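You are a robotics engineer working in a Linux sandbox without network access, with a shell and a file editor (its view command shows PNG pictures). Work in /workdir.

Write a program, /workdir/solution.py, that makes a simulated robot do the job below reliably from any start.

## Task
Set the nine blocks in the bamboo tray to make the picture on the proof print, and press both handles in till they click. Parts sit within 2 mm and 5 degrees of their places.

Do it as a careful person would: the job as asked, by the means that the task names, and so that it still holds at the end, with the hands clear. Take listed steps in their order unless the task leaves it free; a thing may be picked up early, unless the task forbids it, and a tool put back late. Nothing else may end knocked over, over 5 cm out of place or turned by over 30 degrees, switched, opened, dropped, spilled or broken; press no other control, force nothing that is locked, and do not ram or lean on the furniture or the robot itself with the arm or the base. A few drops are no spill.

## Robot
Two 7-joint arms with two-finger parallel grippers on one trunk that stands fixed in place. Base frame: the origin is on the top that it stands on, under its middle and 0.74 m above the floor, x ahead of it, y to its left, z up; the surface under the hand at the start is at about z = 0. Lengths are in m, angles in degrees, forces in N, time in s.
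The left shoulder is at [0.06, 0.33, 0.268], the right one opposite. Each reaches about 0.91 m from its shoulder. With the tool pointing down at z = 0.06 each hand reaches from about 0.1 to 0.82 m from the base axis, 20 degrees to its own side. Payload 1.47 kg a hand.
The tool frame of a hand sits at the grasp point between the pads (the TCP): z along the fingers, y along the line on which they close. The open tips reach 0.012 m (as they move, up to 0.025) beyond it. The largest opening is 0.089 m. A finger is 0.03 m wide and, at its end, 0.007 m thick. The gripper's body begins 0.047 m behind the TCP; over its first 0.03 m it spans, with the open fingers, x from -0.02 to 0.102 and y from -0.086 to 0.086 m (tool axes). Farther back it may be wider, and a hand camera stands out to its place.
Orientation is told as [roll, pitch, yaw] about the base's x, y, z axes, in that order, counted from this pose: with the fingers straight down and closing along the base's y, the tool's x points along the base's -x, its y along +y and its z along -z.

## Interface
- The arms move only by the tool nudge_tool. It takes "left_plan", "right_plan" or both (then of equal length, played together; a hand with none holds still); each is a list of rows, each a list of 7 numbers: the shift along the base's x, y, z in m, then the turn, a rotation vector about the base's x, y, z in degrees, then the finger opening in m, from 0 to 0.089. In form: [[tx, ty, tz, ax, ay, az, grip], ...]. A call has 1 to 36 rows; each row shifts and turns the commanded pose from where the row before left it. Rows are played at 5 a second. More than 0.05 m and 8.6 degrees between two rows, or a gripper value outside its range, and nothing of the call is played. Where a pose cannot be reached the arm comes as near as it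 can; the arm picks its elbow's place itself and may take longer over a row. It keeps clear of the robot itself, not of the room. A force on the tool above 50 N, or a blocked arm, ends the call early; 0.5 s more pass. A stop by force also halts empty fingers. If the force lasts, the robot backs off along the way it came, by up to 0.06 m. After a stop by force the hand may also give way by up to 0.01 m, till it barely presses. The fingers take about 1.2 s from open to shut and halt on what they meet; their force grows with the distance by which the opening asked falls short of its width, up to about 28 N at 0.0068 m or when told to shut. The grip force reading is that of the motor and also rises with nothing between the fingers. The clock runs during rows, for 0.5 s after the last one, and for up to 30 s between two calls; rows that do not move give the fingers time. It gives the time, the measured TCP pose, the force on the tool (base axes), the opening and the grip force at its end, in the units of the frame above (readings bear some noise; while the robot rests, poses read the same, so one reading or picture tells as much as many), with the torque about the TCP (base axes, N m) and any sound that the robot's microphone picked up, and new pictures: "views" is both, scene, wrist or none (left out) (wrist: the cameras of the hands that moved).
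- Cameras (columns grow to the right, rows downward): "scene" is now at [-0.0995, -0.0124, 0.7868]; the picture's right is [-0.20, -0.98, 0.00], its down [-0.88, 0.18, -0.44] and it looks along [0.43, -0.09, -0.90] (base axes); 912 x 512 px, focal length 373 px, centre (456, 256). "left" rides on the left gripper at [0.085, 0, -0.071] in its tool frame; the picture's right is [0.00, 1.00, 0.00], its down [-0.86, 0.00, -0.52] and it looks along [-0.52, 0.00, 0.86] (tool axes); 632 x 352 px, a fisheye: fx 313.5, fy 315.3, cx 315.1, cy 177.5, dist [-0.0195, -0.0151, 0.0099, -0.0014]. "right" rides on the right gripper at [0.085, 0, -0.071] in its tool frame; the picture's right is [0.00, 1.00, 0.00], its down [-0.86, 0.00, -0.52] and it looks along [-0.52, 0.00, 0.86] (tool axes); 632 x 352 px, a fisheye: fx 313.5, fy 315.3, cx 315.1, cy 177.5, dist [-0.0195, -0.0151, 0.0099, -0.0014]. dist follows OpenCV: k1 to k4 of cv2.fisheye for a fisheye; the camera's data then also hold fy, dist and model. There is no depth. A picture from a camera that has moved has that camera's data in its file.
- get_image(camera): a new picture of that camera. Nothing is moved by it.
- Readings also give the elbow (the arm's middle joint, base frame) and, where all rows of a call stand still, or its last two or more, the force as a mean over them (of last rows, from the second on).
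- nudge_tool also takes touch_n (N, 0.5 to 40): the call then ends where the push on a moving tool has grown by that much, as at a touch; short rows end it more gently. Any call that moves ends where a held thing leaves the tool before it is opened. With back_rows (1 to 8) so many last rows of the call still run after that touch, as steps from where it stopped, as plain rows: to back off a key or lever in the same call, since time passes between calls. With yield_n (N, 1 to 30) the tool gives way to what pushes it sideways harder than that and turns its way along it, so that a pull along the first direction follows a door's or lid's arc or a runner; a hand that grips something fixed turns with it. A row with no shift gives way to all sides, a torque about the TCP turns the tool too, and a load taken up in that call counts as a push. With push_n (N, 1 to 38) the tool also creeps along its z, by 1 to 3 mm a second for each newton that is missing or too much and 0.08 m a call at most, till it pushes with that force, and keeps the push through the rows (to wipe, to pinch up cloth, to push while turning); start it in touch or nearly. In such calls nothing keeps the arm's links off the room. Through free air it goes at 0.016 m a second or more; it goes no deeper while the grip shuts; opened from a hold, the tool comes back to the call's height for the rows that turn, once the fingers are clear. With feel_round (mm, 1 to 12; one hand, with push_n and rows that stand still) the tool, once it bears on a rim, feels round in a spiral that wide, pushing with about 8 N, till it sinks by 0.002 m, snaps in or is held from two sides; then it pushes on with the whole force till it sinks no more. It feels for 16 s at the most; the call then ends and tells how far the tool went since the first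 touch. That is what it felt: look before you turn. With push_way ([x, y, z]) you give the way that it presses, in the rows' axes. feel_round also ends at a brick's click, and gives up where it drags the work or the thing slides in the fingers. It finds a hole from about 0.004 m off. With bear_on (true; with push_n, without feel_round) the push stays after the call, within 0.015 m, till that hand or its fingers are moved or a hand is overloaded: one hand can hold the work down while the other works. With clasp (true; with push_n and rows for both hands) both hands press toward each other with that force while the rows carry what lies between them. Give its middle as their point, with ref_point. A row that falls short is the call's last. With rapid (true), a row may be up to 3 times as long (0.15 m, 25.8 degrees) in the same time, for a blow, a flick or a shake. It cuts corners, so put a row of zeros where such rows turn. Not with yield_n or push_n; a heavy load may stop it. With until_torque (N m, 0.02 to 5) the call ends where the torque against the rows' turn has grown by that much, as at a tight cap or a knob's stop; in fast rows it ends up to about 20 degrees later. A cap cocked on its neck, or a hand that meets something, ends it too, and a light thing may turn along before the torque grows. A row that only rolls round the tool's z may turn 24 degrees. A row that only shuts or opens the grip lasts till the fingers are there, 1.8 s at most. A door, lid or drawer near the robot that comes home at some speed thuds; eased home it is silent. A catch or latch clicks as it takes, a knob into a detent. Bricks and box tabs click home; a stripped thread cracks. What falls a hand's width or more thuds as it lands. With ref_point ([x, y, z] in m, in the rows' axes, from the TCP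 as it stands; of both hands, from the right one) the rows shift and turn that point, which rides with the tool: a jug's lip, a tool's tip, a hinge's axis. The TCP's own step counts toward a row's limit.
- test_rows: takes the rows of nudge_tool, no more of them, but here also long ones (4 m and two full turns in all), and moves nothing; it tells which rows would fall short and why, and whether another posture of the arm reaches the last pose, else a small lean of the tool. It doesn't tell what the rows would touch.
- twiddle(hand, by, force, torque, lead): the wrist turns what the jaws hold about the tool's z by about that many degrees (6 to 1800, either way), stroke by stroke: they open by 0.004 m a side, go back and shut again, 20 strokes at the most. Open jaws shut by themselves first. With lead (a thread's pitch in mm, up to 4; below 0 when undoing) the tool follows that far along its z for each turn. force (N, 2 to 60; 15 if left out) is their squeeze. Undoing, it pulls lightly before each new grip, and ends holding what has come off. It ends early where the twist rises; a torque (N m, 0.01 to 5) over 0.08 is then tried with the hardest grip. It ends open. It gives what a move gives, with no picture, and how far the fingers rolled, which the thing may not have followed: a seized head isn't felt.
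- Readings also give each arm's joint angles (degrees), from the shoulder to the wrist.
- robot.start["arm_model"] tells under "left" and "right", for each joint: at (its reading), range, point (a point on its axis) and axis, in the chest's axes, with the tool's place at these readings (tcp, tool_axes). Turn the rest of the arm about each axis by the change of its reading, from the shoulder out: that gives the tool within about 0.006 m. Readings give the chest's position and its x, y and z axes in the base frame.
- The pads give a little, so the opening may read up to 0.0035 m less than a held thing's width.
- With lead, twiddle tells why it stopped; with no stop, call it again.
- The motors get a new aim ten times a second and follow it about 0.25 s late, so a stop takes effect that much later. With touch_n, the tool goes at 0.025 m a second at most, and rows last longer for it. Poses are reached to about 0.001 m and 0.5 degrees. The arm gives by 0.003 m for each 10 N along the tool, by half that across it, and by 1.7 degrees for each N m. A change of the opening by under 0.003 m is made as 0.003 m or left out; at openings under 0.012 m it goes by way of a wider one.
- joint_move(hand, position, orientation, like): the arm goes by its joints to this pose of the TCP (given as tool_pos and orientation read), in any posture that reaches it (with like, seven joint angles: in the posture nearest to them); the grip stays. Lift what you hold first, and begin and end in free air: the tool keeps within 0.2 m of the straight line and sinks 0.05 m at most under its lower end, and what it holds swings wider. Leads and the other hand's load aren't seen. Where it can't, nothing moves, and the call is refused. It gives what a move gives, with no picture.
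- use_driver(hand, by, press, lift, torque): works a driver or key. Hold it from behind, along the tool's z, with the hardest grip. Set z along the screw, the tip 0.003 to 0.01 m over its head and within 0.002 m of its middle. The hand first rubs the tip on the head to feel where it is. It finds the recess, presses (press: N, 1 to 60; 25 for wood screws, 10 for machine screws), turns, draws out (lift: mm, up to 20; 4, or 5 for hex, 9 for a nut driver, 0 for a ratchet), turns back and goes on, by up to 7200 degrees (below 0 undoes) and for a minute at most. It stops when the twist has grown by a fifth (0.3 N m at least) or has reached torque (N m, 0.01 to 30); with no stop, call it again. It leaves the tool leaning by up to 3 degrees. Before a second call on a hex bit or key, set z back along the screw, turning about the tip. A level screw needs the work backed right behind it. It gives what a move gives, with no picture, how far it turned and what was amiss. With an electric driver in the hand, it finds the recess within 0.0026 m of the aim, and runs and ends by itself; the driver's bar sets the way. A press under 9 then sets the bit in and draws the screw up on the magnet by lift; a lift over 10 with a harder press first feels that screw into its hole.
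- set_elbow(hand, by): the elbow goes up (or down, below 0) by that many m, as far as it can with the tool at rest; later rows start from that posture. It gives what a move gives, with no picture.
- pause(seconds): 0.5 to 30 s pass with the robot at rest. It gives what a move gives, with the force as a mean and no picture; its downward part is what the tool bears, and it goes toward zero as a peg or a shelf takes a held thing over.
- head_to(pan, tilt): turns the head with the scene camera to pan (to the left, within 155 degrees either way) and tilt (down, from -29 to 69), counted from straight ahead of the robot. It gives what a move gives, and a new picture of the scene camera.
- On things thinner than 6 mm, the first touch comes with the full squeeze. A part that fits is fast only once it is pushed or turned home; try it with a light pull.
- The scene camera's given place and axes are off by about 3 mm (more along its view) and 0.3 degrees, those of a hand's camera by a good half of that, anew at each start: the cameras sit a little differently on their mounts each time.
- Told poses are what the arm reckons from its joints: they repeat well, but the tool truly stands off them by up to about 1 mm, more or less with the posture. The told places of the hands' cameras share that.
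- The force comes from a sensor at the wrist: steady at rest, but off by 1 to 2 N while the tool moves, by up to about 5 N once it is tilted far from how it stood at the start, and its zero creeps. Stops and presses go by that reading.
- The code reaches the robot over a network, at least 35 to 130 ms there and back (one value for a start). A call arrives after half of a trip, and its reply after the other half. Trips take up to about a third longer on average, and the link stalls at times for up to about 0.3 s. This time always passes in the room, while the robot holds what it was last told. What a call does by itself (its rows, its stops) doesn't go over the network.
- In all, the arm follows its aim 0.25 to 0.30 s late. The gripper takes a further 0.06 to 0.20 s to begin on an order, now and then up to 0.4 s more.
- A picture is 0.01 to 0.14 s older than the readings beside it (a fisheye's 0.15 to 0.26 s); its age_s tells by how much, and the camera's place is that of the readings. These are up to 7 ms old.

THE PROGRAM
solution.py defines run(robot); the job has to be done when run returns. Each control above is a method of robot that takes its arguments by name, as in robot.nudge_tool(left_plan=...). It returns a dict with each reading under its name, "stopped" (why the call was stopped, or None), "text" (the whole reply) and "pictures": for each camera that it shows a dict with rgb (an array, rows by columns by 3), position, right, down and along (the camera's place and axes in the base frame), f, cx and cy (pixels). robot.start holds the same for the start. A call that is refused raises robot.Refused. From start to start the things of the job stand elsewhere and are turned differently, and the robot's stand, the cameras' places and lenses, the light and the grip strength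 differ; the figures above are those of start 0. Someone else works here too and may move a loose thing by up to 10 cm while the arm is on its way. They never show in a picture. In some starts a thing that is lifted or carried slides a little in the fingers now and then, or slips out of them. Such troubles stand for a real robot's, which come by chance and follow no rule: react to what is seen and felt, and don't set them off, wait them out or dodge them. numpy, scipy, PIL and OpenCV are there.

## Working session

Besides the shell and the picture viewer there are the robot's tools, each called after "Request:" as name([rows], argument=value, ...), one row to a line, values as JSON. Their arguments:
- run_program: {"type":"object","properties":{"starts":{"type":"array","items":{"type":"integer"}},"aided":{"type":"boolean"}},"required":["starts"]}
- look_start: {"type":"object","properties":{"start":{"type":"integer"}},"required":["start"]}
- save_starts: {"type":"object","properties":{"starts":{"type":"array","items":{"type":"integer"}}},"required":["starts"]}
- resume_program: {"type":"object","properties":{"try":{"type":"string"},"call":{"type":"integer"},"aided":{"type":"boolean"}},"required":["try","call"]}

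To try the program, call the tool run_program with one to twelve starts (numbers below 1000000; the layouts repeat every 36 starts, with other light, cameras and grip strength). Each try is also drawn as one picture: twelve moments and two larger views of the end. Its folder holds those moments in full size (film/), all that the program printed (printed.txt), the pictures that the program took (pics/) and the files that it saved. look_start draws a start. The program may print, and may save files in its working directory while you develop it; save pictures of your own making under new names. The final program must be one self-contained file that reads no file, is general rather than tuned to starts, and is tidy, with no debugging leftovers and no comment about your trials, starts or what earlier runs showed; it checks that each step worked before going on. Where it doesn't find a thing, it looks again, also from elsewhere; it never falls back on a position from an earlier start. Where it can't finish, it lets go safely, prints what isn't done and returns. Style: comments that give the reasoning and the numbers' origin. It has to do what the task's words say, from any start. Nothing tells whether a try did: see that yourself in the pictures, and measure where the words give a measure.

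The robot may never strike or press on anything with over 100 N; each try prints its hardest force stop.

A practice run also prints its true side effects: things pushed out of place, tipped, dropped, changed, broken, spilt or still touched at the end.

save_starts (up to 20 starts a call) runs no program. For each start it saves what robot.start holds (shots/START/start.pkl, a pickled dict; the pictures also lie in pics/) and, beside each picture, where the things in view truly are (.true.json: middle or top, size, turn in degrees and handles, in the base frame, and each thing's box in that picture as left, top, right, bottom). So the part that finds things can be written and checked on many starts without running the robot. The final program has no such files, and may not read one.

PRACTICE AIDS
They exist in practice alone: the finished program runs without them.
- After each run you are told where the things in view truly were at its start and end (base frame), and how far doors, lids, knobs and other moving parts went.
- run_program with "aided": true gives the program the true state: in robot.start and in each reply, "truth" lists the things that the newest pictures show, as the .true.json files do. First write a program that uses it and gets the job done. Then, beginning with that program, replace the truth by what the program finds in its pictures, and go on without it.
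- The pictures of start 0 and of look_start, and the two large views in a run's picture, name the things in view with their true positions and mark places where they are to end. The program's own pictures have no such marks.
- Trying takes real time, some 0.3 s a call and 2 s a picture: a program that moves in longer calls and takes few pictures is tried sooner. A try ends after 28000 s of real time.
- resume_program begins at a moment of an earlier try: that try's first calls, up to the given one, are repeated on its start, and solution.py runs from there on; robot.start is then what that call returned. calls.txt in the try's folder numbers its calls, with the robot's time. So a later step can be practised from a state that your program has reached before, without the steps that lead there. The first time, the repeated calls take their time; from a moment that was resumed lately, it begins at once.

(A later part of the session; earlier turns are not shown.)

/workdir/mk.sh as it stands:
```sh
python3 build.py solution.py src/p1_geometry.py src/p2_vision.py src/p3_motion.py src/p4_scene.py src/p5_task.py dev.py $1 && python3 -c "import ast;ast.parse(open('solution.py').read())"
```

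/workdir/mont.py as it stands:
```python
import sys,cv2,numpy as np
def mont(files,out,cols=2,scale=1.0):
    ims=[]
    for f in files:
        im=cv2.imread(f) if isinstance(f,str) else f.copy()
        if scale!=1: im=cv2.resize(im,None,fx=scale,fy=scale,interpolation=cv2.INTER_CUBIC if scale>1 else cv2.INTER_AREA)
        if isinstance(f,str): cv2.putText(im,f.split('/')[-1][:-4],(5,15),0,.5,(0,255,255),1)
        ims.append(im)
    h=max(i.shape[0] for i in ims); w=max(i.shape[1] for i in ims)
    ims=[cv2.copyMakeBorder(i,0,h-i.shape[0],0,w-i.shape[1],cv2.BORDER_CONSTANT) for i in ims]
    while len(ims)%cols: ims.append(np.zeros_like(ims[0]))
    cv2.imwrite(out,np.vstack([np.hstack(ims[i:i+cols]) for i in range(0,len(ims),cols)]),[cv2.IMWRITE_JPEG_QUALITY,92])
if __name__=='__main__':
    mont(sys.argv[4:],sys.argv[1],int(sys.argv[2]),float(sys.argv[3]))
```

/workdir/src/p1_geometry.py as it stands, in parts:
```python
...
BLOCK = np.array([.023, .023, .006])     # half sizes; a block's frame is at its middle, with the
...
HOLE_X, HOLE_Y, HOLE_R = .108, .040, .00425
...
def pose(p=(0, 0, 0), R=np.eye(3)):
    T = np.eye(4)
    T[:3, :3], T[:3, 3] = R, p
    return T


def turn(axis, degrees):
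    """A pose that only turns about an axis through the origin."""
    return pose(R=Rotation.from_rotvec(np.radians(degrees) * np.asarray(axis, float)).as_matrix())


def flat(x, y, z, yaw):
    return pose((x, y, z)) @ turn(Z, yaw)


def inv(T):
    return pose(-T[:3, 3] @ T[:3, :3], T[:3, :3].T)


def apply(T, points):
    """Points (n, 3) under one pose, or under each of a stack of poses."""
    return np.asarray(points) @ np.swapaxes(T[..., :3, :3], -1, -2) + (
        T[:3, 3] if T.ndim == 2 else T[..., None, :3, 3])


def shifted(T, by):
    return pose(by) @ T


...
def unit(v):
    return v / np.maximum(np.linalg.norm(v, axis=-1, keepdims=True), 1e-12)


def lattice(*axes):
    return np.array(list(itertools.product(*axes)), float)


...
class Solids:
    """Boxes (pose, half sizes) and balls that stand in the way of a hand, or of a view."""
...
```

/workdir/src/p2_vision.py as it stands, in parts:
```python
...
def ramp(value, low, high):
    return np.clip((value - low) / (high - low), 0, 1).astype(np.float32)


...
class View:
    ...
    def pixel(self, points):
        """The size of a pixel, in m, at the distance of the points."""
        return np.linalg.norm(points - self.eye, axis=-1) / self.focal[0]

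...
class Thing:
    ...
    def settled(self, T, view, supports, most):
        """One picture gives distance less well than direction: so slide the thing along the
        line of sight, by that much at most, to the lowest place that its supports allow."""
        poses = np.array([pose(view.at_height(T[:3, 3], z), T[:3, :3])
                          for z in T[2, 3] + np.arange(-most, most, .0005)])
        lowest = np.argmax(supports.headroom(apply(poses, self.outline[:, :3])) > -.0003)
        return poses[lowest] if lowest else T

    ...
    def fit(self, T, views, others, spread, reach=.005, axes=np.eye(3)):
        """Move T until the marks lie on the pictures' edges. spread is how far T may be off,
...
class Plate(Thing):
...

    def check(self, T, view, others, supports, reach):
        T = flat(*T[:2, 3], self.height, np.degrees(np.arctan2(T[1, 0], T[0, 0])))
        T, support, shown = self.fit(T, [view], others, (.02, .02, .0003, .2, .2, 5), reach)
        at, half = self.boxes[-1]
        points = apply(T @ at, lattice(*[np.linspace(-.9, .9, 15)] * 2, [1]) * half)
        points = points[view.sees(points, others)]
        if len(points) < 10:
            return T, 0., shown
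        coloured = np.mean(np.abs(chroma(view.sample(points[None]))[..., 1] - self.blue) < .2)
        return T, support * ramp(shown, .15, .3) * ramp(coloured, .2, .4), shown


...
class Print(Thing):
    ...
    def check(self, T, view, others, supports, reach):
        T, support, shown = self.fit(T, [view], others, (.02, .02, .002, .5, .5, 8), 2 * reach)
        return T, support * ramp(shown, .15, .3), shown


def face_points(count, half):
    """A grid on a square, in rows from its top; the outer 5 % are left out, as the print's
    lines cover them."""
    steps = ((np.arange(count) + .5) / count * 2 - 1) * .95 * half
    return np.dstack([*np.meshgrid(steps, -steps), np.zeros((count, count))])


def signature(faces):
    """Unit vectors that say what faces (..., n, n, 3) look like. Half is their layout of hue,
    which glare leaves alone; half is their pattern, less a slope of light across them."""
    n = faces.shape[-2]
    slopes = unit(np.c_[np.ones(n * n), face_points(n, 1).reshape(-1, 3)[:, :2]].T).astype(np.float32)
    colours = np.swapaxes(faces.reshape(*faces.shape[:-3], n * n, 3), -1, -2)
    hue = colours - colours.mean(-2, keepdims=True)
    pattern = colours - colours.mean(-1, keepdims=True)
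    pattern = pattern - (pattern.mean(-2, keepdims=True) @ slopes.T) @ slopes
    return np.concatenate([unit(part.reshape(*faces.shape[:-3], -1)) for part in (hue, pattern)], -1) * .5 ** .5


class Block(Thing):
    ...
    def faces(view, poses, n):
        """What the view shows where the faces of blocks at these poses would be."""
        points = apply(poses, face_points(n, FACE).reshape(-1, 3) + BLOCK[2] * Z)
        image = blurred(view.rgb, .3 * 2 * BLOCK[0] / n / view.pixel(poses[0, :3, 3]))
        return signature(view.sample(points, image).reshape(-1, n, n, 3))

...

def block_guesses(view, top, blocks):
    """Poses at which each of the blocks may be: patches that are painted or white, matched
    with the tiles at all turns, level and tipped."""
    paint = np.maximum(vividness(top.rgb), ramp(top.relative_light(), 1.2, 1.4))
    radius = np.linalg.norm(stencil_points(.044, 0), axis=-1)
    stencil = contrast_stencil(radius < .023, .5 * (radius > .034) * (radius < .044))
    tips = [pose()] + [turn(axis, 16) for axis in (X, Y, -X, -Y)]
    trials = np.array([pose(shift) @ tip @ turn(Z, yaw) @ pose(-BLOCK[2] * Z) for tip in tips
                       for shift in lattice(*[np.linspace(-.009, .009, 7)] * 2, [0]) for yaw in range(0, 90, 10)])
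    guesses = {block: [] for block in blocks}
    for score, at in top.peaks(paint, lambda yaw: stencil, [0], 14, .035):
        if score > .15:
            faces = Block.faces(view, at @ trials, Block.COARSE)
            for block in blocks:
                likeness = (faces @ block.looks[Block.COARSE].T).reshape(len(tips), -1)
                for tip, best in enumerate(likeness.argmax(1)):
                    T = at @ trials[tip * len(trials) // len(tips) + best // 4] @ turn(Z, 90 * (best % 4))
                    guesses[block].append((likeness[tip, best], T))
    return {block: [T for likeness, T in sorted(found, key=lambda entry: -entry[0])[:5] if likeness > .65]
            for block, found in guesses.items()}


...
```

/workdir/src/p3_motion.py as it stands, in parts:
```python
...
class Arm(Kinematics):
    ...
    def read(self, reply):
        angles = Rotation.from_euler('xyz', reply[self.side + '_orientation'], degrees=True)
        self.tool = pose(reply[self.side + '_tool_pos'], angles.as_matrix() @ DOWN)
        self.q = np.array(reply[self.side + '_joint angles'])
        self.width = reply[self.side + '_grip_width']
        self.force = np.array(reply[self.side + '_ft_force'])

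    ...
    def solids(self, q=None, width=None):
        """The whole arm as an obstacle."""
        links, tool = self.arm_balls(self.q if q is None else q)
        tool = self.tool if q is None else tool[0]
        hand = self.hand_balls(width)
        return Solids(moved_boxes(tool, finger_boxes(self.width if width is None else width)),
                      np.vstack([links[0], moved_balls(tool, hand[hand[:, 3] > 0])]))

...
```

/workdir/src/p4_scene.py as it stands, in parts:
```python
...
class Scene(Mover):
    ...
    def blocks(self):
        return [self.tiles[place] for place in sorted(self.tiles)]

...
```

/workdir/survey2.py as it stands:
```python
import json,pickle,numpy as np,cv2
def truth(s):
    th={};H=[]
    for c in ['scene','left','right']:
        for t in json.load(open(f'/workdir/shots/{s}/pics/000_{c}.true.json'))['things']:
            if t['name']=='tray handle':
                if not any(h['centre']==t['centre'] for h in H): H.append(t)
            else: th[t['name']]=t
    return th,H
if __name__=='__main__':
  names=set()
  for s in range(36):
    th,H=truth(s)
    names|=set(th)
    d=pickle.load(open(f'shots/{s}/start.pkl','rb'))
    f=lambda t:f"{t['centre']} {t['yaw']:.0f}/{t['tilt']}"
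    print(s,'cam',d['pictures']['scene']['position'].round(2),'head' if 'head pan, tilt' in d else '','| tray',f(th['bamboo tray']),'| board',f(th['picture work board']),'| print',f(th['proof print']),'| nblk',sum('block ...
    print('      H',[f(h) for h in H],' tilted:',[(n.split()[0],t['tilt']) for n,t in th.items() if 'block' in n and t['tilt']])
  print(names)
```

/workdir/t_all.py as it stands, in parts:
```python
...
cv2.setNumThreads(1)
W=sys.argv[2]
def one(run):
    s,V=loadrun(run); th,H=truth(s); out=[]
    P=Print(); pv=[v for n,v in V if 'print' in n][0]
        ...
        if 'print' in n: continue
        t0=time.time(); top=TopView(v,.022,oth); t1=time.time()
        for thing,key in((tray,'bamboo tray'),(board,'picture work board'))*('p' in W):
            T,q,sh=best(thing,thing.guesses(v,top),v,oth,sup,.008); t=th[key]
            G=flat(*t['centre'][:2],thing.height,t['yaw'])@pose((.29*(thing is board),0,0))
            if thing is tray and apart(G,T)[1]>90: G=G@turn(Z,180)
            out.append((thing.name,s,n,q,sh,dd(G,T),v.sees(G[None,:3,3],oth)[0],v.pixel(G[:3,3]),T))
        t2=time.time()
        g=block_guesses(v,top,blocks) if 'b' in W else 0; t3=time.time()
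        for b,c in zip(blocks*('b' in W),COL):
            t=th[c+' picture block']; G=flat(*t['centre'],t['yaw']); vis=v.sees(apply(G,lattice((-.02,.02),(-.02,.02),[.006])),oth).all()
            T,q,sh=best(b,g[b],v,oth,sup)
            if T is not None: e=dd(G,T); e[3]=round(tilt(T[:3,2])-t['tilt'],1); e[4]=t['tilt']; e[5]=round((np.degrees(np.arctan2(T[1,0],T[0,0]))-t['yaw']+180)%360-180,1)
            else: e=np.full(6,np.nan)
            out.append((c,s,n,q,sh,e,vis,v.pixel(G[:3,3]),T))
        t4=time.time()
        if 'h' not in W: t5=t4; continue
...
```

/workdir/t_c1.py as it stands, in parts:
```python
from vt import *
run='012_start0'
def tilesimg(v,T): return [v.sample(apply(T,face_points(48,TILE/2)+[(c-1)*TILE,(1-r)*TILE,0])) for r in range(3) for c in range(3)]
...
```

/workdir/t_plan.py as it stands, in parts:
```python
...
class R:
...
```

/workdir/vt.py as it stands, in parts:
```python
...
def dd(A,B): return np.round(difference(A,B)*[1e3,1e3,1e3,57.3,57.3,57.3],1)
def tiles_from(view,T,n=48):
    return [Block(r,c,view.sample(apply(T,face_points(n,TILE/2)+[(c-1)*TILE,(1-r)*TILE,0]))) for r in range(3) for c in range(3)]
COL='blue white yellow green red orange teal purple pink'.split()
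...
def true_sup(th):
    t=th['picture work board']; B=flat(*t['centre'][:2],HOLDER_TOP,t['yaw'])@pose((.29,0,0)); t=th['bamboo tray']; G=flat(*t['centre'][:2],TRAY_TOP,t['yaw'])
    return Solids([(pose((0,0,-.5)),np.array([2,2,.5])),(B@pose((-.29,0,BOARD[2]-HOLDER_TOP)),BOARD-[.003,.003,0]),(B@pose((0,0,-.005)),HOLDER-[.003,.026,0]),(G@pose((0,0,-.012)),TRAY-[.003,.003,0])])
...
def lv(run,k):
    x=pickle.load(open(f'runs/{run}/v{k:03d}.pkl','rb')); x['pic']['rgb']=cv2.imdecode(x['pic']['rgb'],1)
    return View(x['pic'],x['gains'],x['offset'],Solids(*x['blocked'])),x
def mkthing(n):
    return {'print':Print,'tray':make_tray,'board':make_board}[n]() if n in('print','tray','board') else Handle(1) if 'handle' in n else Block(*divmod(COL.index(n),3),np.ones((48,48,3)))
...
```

View /workdir/tmp/a.jpg

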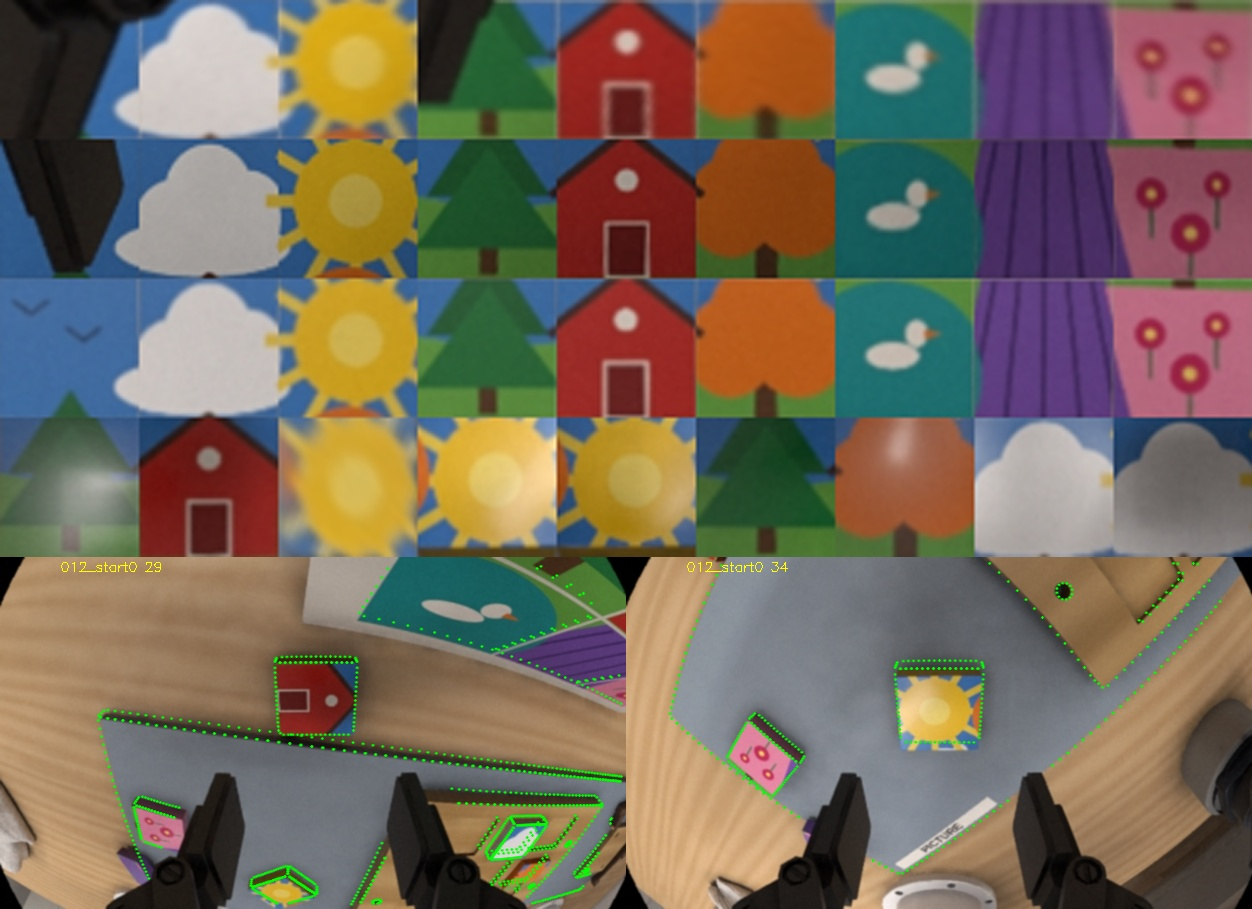

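```bash
cd /workdir && export OMP_NUM_THREADS=1 && cat > t_c2.py <<'E'
from vt import *
run='012_start0'
th,H=truth(0); sup=true_sup(th)
for kk in (0,1,2):
  v,x=lv(run,kk); B=tiles_from(v,x['things']['print'][0])
  for k,n in((19,'green'),(29,'red'),(34,'yellow'),(20,'orange')):
    v,x=lv(run,k); T0=x['things'][n][0]; b=B[COL.index(n)]
    for r in range(4) if n=='yellow' else [0]:
        T,support,shown=b.fit(T0@turn(Z,90*r),[v],Solids(),(.01,.01,.006,10,10,10),.004)
        f=b.faces(v,T[None],24)[0]; L=b.looks[24]; h=len(f)//2
        print(kk,k,n,r,'sup %.2f sh %.2f'%(support,shown),'hue',2*L[:,:h]@f[:h],'pat',2*L[:,h:]@f[h:],dd(T0,T)[:3])
E
python3 t_c2.py
```

```text
0 19 green 0 sup 0.60 sh 1.00 hue [0.7   0.473 0.081 0.171] pat [ 0.121  0.006 -0.297 -0.086] [ 0.6 -0.   0.1]
0 29 red 0 sup 0.80 sh 1.00 hue [0.993 0.734 0.585 0.731] pat [ 0.96   0.18  -0.212  0.18 ] [0.2 0.  0.6]
0 34 yellow 0 sup 0.70 sh 1.00 hue [0.941 0.836 0.759 0.784] pat [0.757 0.45  0.369 0.4  ] [-0.5  0.7 -1.3]
0 34 yellow 1 sup 0.50 sh 1.00 hue [0.834 0.753 0.771 0.939] pat [0.439 0.352 0.366 0.751] [-0.5  0.6 -1.8]
0 34 yellow 2 sup 0.49 sh 1.00 hue [0.754 0.771 0.939 0.834] pat [0.353 0.366 0.751 0.441] [-0.5  0.6 -1.8]
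0 34 yellow 3 sup 0.49 sh 1.00 hue [0.771 0.939 0.834 0.753] pat [0.366 0.751 0.439 0.351] [-0.5  0.6 -1.8]
0 20 orange 0 sup 0.90 sh 1.00 hue [0.974 0.852 0.85  0.858] pat [0.766 0.34  0.264 0.354] [-0.6  2.2  4.2]
1 19 green 0 sup 0.71 sh 1.00 hue [0.915 0.424 0.067 0.452] pat [ 0.318 -0.177 -0.488 -0.198] [ 0.6 -0.   0.1]
1 29 red 0 sup 0.83 sh 1.00 hue [0.994 0.728 0.566 0.716] pat [ 0.974  0.178 -0.238  0.163] [0.1 0.  0.2]
1 34 yellow 0 sup 0.67 sh 1.00 hue [0.933 0.79  0.712 0.733] pat [0.76  0.428 0.338 0.367] [-0.6  0.7 -2. ]
1 34 yellow 1 sup 0.49 sh 1.00 hue [0.789 0.712 0.733 0.932] pat [0.427 0.337 0.367 0.76 ] [-0.5  0.6 -1.8]
1 34 yellow 2 sup 0.49 sh 1.00 hue [0.711 0.732 0.932 0.788] pat [0.335 0.366 0.759 0.425] [-0.5  0.6 -1.8]
1 34 yellow 3 sup 0.49 sh 1.00 hue [0.731 0.932 0.788 0.711] pat [0.363 0.758 0.425 0.334] [-0.5  0.6 -1.9]
1 20 orange 0 sup 0.93 sh 1.00 hue [0.981 0.837 0.833 0.842] pat [0.82  0.347 0.264 0.363] [-0.6  2.2  4.3]
2 19 green 0 sup 0.71 sh 1.00 hue [0.917 0.42  0.053 0.442] pat [ 0.293 -0.185 -0.49  -0.219] [ 0.6 -0.1  0.1]
2 29 red 0 sup 0.83 sh 1.00 hue [0.997 0.726 0.559 0.714] pat [ 0.977  0.16  -0.262  0.149] [0.2 0.1 0.6]
2 34 yellow 0 sup 0.69 sh 1.00 hue [0.936 0.812 0.736 0.756] pat [0.755 0.448 0.349 0.384] [-0.6  0.7 -1.7]
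2 34 yellow 1 sup 0.50 sh 1.00 hue [0.809 0.733 0.749 0.934] pat [0.441 0.341 0.369 0.751] [-0.5  0.6 -1.8]
2 34 yellow 2 sup 0.49 sh 1.00 hue [0.733 0.749 0.934 0.81 ] pat [0.341 0.368 0.751 0.442] [-0.5  0.6 -1.9]
2 34 yellow 3 sup 0.49 sh 1.00 hue [0.749 0.934 0.81  0.733] pat [0.369 0.751 0.442 0.341] [-0.5  0.6 -1.9]
2 20 orange 0 sup 0.90 sh 1.00 hue [0.983 0.844 0.841 0.848] pat [0.822 0.349 0.273 0.357] [-0.6  2.1  4. ]
```

```bash
cd /workdir && export OMP_NUM_THREADS=1 && cat > t_c3.py <<'E'
from vt import *
run='012_start0'
th,H=truth(0); sup=true_sup(th)
v,x=lv(run,2); B=tiles_from(v,x['things']['print'][0])
v,x=lv(run,29); b=B[4]; T0=x['things']['red'][0]; print(x['things']['red'], v.pixel(T0[:3,3]))
for n,t in x['things'].items():
    if t[0] is not None and n!='red':
        print(n,t[1],b.check(T0,v,mkthing(n).solids(0,t[0]),sup,.004)[1:])
E
python3 t_c3.py
```

```text
(array([[-0.988,  0.152,  0.018,  0.416],
       [-0.152, -0.988,  0.002,  0.149],
       [ 0.019, -0.001,  1.   ,  0.006],
       [ 0.   ,  0.   ,  0.   ,  1.   ]]), False, None, None) 0.0005882203992132953
print False (np.float32(1.0), 1.0)
tray False (np.float32(1.0), 1.0)
board False (np.float32(1.0), 1.0)
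blue False (np.float32(1.0), 1.0)
white False (np.float32(1.0), 1.0)
yellow False (np.float32(1.0), 1.0)
green False (np.float32(1.0), 1.0)
orange True (np.float32(1.0), 1.0)
teal False (np.float32(1.0), 1.0)
purple True (np.float32(1.0), 1.0)
pink False (np.float32(1.0), 1.0)
handle 1 False (np.float32(1.0), 1.0)
handle 2 False (np.float32(1.0), 1.0)
```

```bash
cd /workdir && export OMP_NUM_THREADS=1 && cat > t_o.py <<'E'
from vt import *
for s in range(36):
    th,H=truth(s); b=th['picture work board']; t=th['bamboo tray']
    B=flat(*b['centre'],b['yaw']); G=flat(*t['centre'],t['yaw']); R=inv(B)@G
    holes=apply(R,lattice((-HOLE_X,HOLE_X),(-HOLE_Y,HOLE_Y),[0])); cor=apply(R,lattice((-.124,.124),(-.098,.098),[0]))
    print(s,'tray',np.round(t['centre'],3),round(t['yaw']),'t',t['tilt'],'rel',R[:2,3],'hole over %.0f corner over %.0f'%(1e3*(np.abs(holes[:,1]).max()-.125),1e3*(np.abs(cor[:,1]).max()-.125)),'|',[(np.round(h['centre'],2).tolist(),round(h['yaw']),round(h['tilt'])) for h in H])
print(H[0], t)
E
python3 t_o.py | cut -c1-220; cat t_plan.py
```

```text
0 tray [ 0.265 -0.05   0.019] -90 t 0 rel [0.    0.005] hole over -80 corner over -22 | [([0.2, -0.44, 0.01], -57, 88), ([0.35, -0.31, 0.02], 15, 90)]
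1 tray [ 0.353 -0.112  0.018] 178 t 1 rel [0.012 0.043] hole over 27 corner over 45 | [([0.31, -0.36, 0.04], -90, 0), ([0.2, -0.41, 0.02], 140, 90)]
2 tray [ 0.321 -0.129  0.019] -90 t 0 rel [0.    0.005] hole over -80 corner over -22 | [([0.49, -0.32, 0.01], 92, 90), ([0.22, -0.45, 0.02], -173, 90)]
3 tray [0.276 0.011 0.019] 19 t 0 rel [-0.011 -0.034] hole over 24 corner over 58 | [([0.26, -0.38, 0.01], -75, 102), ([0.26, -0.24, 0.03], 104, 0)]
4 tray [ 0.352 -0.087  0.019] -89 t 0 rel [0.    0.005] hole over -80 corner over -22 | [([0.45, -0.33, 0.02], 166, 90), ([0.46, -0.4, 0.02], 55, 90)]
5 tray [ 0.315 -0.2    0.019] -90 t 0 rel [0.    0.005] hole over -80 corner over -22 | [([0.4, -0.5, 0.02], -6, 90), ([0.26, -0.6, 0.01], -31, 90)]
6 tray [ 0.315 -0.2    0.019] -90 t 0 rel [0.    0.005] hole over -80 corner over -22 | [([0.21, -0.49, 0.02], -26, 90), ([0.33, -0.59, 0.01], -136, 108)]
7 tray [ 0.326 -0.027  0.019] -90 t 0 rel [0.    0.005] hole over -80 corner over -22 | [([0.15, -0.16, 0.01], 4, 90), ([0.4, -0.3, 0.02], -177, 90)]
8 tray [ 0.315 -0.15   0.019] -90 t 0 rel [0.    0.005] hole over -80 corner over -22 | [([0.46, -0.31, 0.01], -13, 110), ([0.39, -0.47, 0.02], -33, 90)]
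9 tray [ 0.309 -0.076  0.018] -2 t 1 rel [0.028 0.049] hole over 33 corner over 51 | [([0.17, -0.36, 0.02], 171, 90), ([0.35, -0.39, 0.02], -152, 90)]
10 tray [ 0.346 -0.037  0.019] -90 t 0 rel [0.    0.005] hole over -80 corner over -22 | [([0.2, -0.31, 0.01], -180, 66), ([0.31, -0.44, 0.01], -42, 90)]
11 tray [ 0.302 -0.001  0.019] 93 t 0 rel [ 0.001 -0.008] hole over -71 corner over -13 | [([0.47, -0.2, 0.01], -1, 90), ([0.22, -0.36, 0.02], -90, 89)]
12 tray [ 0.315 -0.1    0.019] -90 t 0 rel [0.    0.005] hole over -80 corner over -22 | [([0.45, -0.3, 0.02], -27, 90), ([0.24, -0.47, 0.01], -63, 90)]
13 tray [0.315 0.1   0.019] -90 t 0 rel [0.    0.005] hole over -80 corner over -22 | [([0.42, -0.18, 0.02], -3, 90), ([0.33, -0.25, 0.03], -77, 8)]
14 tray [0.315 0.    0.019] -90 t 0 rel [0.    0.005] hole over -80 corner over -22 | [([0.14, -0.11, 0.01], -146, 89), ([0.39, -0.38, 0.01], -90, 85)]
15 tray [ 0.277 -0.026  0.019] -1 t 0 rel [-0.016 -0.005] hole over -9 corner over 11 | [([0.29, -0.32, 0.04], 9, 0), ([0.16, -0.17, 0.02], 179, 90)]
16 tray [ 0.34  -0.042  0.019] -17 t 0 rel [-0.008  0.03 ] hole over 20 corner over 52 | [([0.23, -0.27, 0.02], -61, 90), ([0.23, -0.43, 0.01], -90, 84)]
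17 tray [0.261 0.021 0.019] 89 t 0 rel [-0.021 -0.049] hole over -34 corner over 24 | [([0.32, -0.18, 0.02], -23, 90), ([0.24, -0.35, 0.02], -57, 90)]
18 tray [ 0.328 -0.098  0.019] -90 t 0 rel [0.    0.005] hole over -80 corner over -22 | [([0.24, -0.45, 0.02], -108, 90), ([0.49, -0.26, 0.01], -153, 90)]
19 tray [ 0.264 -0.056  0.018] -178 t 1 rel [ 0.009 -0.04 ] hole over 24 corner over 41 | [([0.28, -0.43, 0.02], -56, 114), ([0.3, -0.24, 0.02], -55, 90)]
20 tray [ 0.33  -0.092  0.019] -92 t 0 rel [-0.     0.005] hole over -80 corner over -22 | [([0.45, -0.24, 0.02], 0, 116), ([0.15, -0.18, 0.01], -148, 88)]
21 tray [0.345 0.131 0.019] -87 t 0 rel [0.    0.005] hole over -80 corner over -22 | [([0.37, -0.08, 0.02], -84, 90), ([0.42, -0.27, 0.01], 133, 90)]
22 tray [ 0.315 -0.1    0.019] -90 t 0 rel [0.    0.005] hole over -80 corner over -22 | [([0.21, -0.39, 0.02], -149, 90), ([0.4, -0.36, 0.02], 169, 90)]
23 tray [ 0.315 -0.1    0.019] -90 t 0 rel [0.    0.005] hole over -80 corner over -22 | [([0.14, -0.22, 0.01], 164, 89), ([0.4, -0.43, 0.02], -81, 90)]
24 tray [ 0.343 -0.001  0.019] 167 t 0 rel [0.001 0.033] hole over 22 corner over 51 | [([0.48, -0.22, 0.01], 0, 91)]
25 tray [ 0.284 -0.116  0.018] -3 t 1 rel [-0.006 -0.042] hole over 26 corner over 43 | [([0.26, -0.28, 0.02], 175, 90), ([0.31, -0.52, 0.01], 90, 90)]
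26 tray [ 0.352 -0.137  0.019] 4 t 0 rel [-0.035  0.019] hole over 5 corner over 25 | [([0.42, -0.35, 0.02], 127, 90), ([0.23, -0.33, 0.02], 179, 90)]
27 tray [ 0.273 -0.09   0.019] -88 t 0 rel [0.    0.005] hole over -80 corner over -22 | [([0.31, -0.26, 0.02], 102, 90), ([0.28, -0.52, 0.01], 121, 90)]
28 tray [ 0.315 -0.1    0.019] -90 t 0 rel [0.    0.005] hole over -80 corner over -22 | [([0.36, -0.35, 0.02], 47, 90), ([0.25, -0.48, 0.01], 95, 90)]
29 tray [0.315 0.    0.019] -90 t 0 rel [0.    0.005] hole over -80 corner over -22 | [([0.2, -0.13, 0.02], -166, 90), ([0.22, -0.29, 0.02], 13, 90)]
30 tray [0.286 0.017 0.019] -94 t 0 rel [-0.     0.005] hole over -80 corner over -22 | [([0.44, -0.2, 0.01], 52, 90), ([0.27, -0.38, 0.01], -157, 90)]
31 tray [ 0.265 -0.15   0.019] -90 t 0 rel [0.    0.005] hole over -80 corner over -22 | [([0.26, -0.41, 0.04], -90, 0), ([0.29, -0.55, 0.01], -90, 89)]
32 tray [ 0.315 -0.2    0.019] -90 t 0 rel [0.    0.005] hole over -80 corner over -22 | [([0.28, -0.59, 0.01], -80, 90), ([0.39, -0.5, 0.02], -22, 90)]
33 tray [0.271 0.005 0.019] 78 t 0 rel [-0.008 -0.018] hole over -50 corner over 10 | [([0.17, -0.24, 0.02], 152, 90), ([0.26, -0.39, 0.01], 71, 90)]
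34 tray [ 0.267 -0.133  0.018] -9 t 1 rel [ 0.02  -0.045] hole over 32 corner over 55 | [([0.43, -0.41, 0.02], -48, 90), ([0.29, -0.51, 0.01], -130, 90)]
35 tray [ 0.33  -0.064  0.019] -89 t 0 rel [0.    0.005] hole over -80 corner over -22 | [([0.48, -0.27, 0.01], 175, 90), ([0.36, -0.34, 0.04], -163, 0)]
{'name': 'tray handle', 'centre': [0.484, -0.267, 0.007], 'size': [0.014, 0.104, 0.044], 'yaw': 175.0, 'tilt': 90, 'foot_top_z': [0.0, 0.014], 'box': [460, 110, 508, 156]} {'name': 'bamboo tray', 'centre': [0.33, -0.064,
from vt import *
for p in('p4_scene','p5_task'): exec(compile(open(f'/workdir/src/{p}.py').read(),p,'exec'))
import multiprocessing as mp
class R:
    Refused=Exception
def world(s):
    d,A=arms(s); r=R(); r.start=d; Job.take_in=lambda *a:None; J=Job(r); th,H=truth(s)
    J.print.pose=true_print(th); t=th['picture work board']; B=flat(*t['centre'][:2],0,t['yaw']); J.board.pose=B@pose((.29,0,HOLDER_TOP))
    t=th['bamboo tray']; J.accept(J.tray,flat(*t['centre'][:2],TRAY_TOP,t['yaw']),View(d['pictures']['left']))
    J.walls=Solids([(B@pose((1.14,0,0)),np.array([.5,2,2])),(B@pose((0,.925,0)),np.array([2,.5,2]))])
    for t in(J.print,J.board): t.missing=False
    sup=J.supports()
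    for i,c in enumerate(COL):
        if c+' picture block' not in th: continue
        b=Block(i//3,i%3,np.ones((48,48,3))); t=th[c+' picture block']; T=flat(*t['centre'],t['yaw'])
        if t['tilt']>1:
            c_=[varied(T,np.r_[0,0,0,np.radians(t['tilt'])*np.array([np.cos(a),np.sin(a),0])]) for a in np.radians(range(0,360,5))]
            S0=TABLE+J.board.solids()+J.tray.solids()
            T=max(c_,key=lambda T:S0.gap(moved_balls(T,b.outline)))
        b.pose=T; b.missing=False; b.c=c; J.tiles[i//3,i%3]=b
    for h,t in zip(J.handles,H):
        h.pose=flat(*t['centre'],t['yaw'])@turn(Y,t['tilt']); h.missing=False
    return J
def one(s):
    J=world(s); out=[]; t0=time.time(); todo=list(J.blocks)
    while todo:
        P=[J.plan(b) for b in todo]; k=np.argmin([p.cost for p in P]); b=todo.pop(k); p=P[k]
        if p.cost>400: out.append('%s%s t%.0f cost %.0f %s g%.0f'%(b.c,b.pose[:3,3].round(2),tilt(b.pose[:3,2]),p.cost,p.arm and p.arm.side,p.grasp.cost if p.arm else -1))
        b.pose=J.tray.pose@b.seats[0]
    return s,round(time.time()-t0),out
if __name__=='__main__':
    with mp.Pool(2) as p:
        for r in p.imap(one,range(24,36)): print(*r,flush=True)
```

```bash
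cd /workdir && cp -r src src_ctx3 && python3 - <<'E'
import re
p='src/p2_vision.py'; s=open(p).read()
def rep(a,b):
    global s
    assert s.count(a)==1,(s.count(a),a)
    s=s.replace(a,b)
rep('''    which glare leaves alone; half is their pattern, less a slope of light across them."""
    n = faces.shape[-2]
    slopes = unit(np.c_[np.ones(n * n), face_points(n, 1).reshape(-1, 3)[:, :2]].T).astype(np.float32)
''','''    which glare leaves alone; half is their pattern, less smooth waves of white light."""
    n = faces.shape[-2]
    waves = unit(np.cos(np.pi * np.outer(range(n // WAVE), np.arange(n) + .5) / n))
    waves = np.float32(np.kron(waves, waves))
''')
rep("(pattern.mean(-2, keepdims=True) @ slopes.T) @ slopes","(pattern.mean(-2, keepdims=True) @ waves.T) @ waves")
rep("def signature(faces):","WAVE = 4\n\n\ndef signature(faces):")
rep('''    def check(self, T, view, others, supports, reach):
        T, support, shown = self.fit(T, [view], others, (.01, .01, .006, 10, 10, 10), reach)
        likeness = self.looks[self.FINE] @ self.faces(view, T[None], self.FINE)[0]
        quality = min(support + .2, ramp(likeness[0], .5, .95)) * (likeness.argmax() == 0)
        return self.settled(T, view, supports, 14 * view.pixel(T[:3, 3])), quality * ramp(shown, .4, .7), shown
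''','''    def likeness(self, view, poses):
        """For each pose: how like this block the view is there, turned by 0 to 3 quarters."""
        return self.faces(view, poses, self.FINE) @ self.looks[self.FINE].T

    def check(self, T, view, others, supports, reach):
        """A tile like the sun looks much the same turned and shifted. So every quarter turn that
        comes near the best is fitted, each from its own best shift."""
        trials = T @ np.array([pose(shift) for shift in lattice(*[np.linspace(-.0045, .0045, 7)] * 2, [0])])
        rough, found = self.likeness(view, trials), []
        for quarter in np.flatnonzero(rough.max(0) >= max(rough.max() - .12, min(rough.max(), .7))):
            T = trials[rough[:, quarter].argmax()] @ turn(Z, 90 * quarter)
            T, support, shown = self.fit(T, [view], others, (.01, .01, .006, 10, 10, 10), reach)
            likeness = self.likeness(view, T[None])[0]
            found.append((T, min(support + .3, ramp(likeness[0], .45, 1)) * (likeness.argmax() == 0), shown))
        T, quality, shown = max(found, key=lambda entry: entry[1])
        return self.settled(T, view, supports, 14 * view.pixel(T[:3, 3])), quality * ramp(shown, .4, .7), shown
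''')
rep("def block_guesses(view, top, blocks):","def block_guesses(view, top, blocks, supports):")
rep('''        if score > .15:
            faces = Block''','''        if score > .15:
            at = blocks[0].settled(at @ pose(-BLOCK[2] * Z), view, supports, .03) @ pose(BLOCK[2] * Z)
            faces = Block''')
open(p,'w').write(s)
s=open('t_all.py').read()
rep("block_guesses(v,top,blocks)","block_guesses(v,top,blocks,sup)")
rep("W=sys.argv[2]","W=sys.argv[2]\nimport vt\nif len(sys.argv)>3: exec(sys.argv[3],vars(vt))")
open('t_all.py','w').write(s)
E
export OMP_NUM_THREADS=1; python3 t_c2.py | tail -7; time python3 t_all.py 6 b; python3 t_rep.py .65 all | cut -c1-200
```

```text
2 19 green 0 sup 0.71 sh 1.00 hue [0.917 0.42  0.053 0.442] pat [ 0.888  0.027 -0.495  0.096] [ 0.6 -0.1  0.1]
2 29 red 0 sup 0.83 sh 1.00 hue [0.997 0.726 0.559 0.714] pat [ 0.986  0.177 -0.253  0.154] [0.2 0.1 0.6]
2 34 yellow 0 sup 0.69 sh 1.00 hue [0.936 0.812 0.736 0.756] pat [0.815 0.487 0.33  0.369] [-0.6  0.7 -1.7]
2 34 yellow 1 sup 0.50 sh 1.00 hue [0.809 0.733 0.749 0.934] pat [0.479 0.32  0.351 0.809] [-0.5  0.6 -1.8]
2 34 yellow 2 sup 0.49 sh 1.00 hue [0.733 0.749 0.934 0.81 ] pat [0.32  0.35  0.809 0.48 ] [-0.5  0.6 -1.9]
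2 34 yellow 3 sup 0.49 sh 1.00 hue [0.749 0.934 0.81  0.733] pat [0.351 0.81  0.48  0.32 ] [-0.5  0.6 -1.9]
2 20 orange 0 sup 0.90 sh 1.00 hue [0.983 0.844 0.841 0.848] pat [0.934 0.394 0.374 0.411] [-0.6  2.1  4. ]
runs/009_start1 times [0.03 0.   0.26 0.73 0.  ]
blue    vis 18 found 15 | acc 21 wrong 1 | q good 0.78/0.85 | rms [1.5 2.5 0.9 1.9 0.6] close 3 [0.4 2.3 0.3 0.9 0.4]
      13 v01_survey q 0.55 sh 1.00 [1.8 1.  1.4 2.9 0.  0. ] True px 0.95
      13 v08_survey q 0.00 sh 0.00 [nan nan nan nan nan nan] True px 1.17
      20 v05_close_tray q 0.71 sh 1.00 [ 0.8  7.5  3.2  6.6  0.  -3.3] True px 1.25
white   vis 18 found 15 | acc 18 wrong 1 | q good 0.87/0.96 | rms [2.  1.4 0.6 1.6 0.6] close 5 [2.1 0.5 0.7 2.4 0.5]
      13 v08_survey q 0.64 sh 1.00 [ 4.9  0.8  1.1 -0.6 19.   2.7] True px 1.36
      13 v10_survey q 0.58 sh 1.00 [ 3.6  0.9  0.8  0.2 19.  -0.9] True px 1.37
      20 v10_survey q 0.93 sh 1.00 [-1.6 -1.4  4.   9.4  0.  -0.5] True px 0.98
yellow  vis 18 found 18 | acc 22 wrong 0 | q good 0.87/0.97 | rms [1.5 2.3 1.1 2.2 0.7] close 5 [1.3 2.3 0.4 0.7 0.3]
green   vis 20 found 20 | acc 25 wrong 0 | q good 0.80/0.96 | rms [1.9 2.3 0.7 1.3 0.4] close 5 [1.7 1.5 0.6 1.1 0.2]
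red     vis 17 found 17 | acc 21 wrong 1 | q good 0.89/0.95 | rms [1.8 2.1 0.9 1.7 0.8] close 6 [1.1 1.3 0.7 1.1 0.3]
      1 v10_survey q 0.78 sh 1.00 [-7.7 -0.   1.1 -0.2 16.  -2.1] True px 1.51
orange  vis 15 found 15 | acc 18 wrong 0 | q good 0.94/0.97 | rms [2.3 2.  0.6 1.1 0.5] close 3 [1.5 1.  0.3 0.7 0.2]
teal    vis 17 found 17 | acc 24 wrong 1 | q good 0.88/0.96 | rms [1.4 1.6 0.8 1.7 0.5] close 7 [1.2 1.2 0.8 1.4 0.4]
      10 v09_survey q 0.94 sh 0.90 [-1.1  7.2  0.7  0.8 12.   0.1] False px 1.38
purple  vis 15 found 15 | acc 16 wrong 0 | q good 0.76/0.86 | rms [2.  1.9 0.6 1.8 0.7] close 4 [1.8 1.  0.5 0.8 0.4]
pink    vis 12 found 10 | acc 11 wrong 0 | q good 0.74/0.97 | rms [2.  1.4 1.4 3.1 0.6] close 2 [1.4 2.2 0.1 0.3 0.2]
      19 v09_survey q 0.47 sh 1.00 [-10.1  -0.6   7.6  14.3   0.  114.4] True px 1.30
      19 v11_survey q 0.42 sh 1.00 [ -5.   -2.5   7.3  14.8   0.  137.2] True px 1.04
real	0m31.315s
user	0m57.832s
sys	0m1.448s
```

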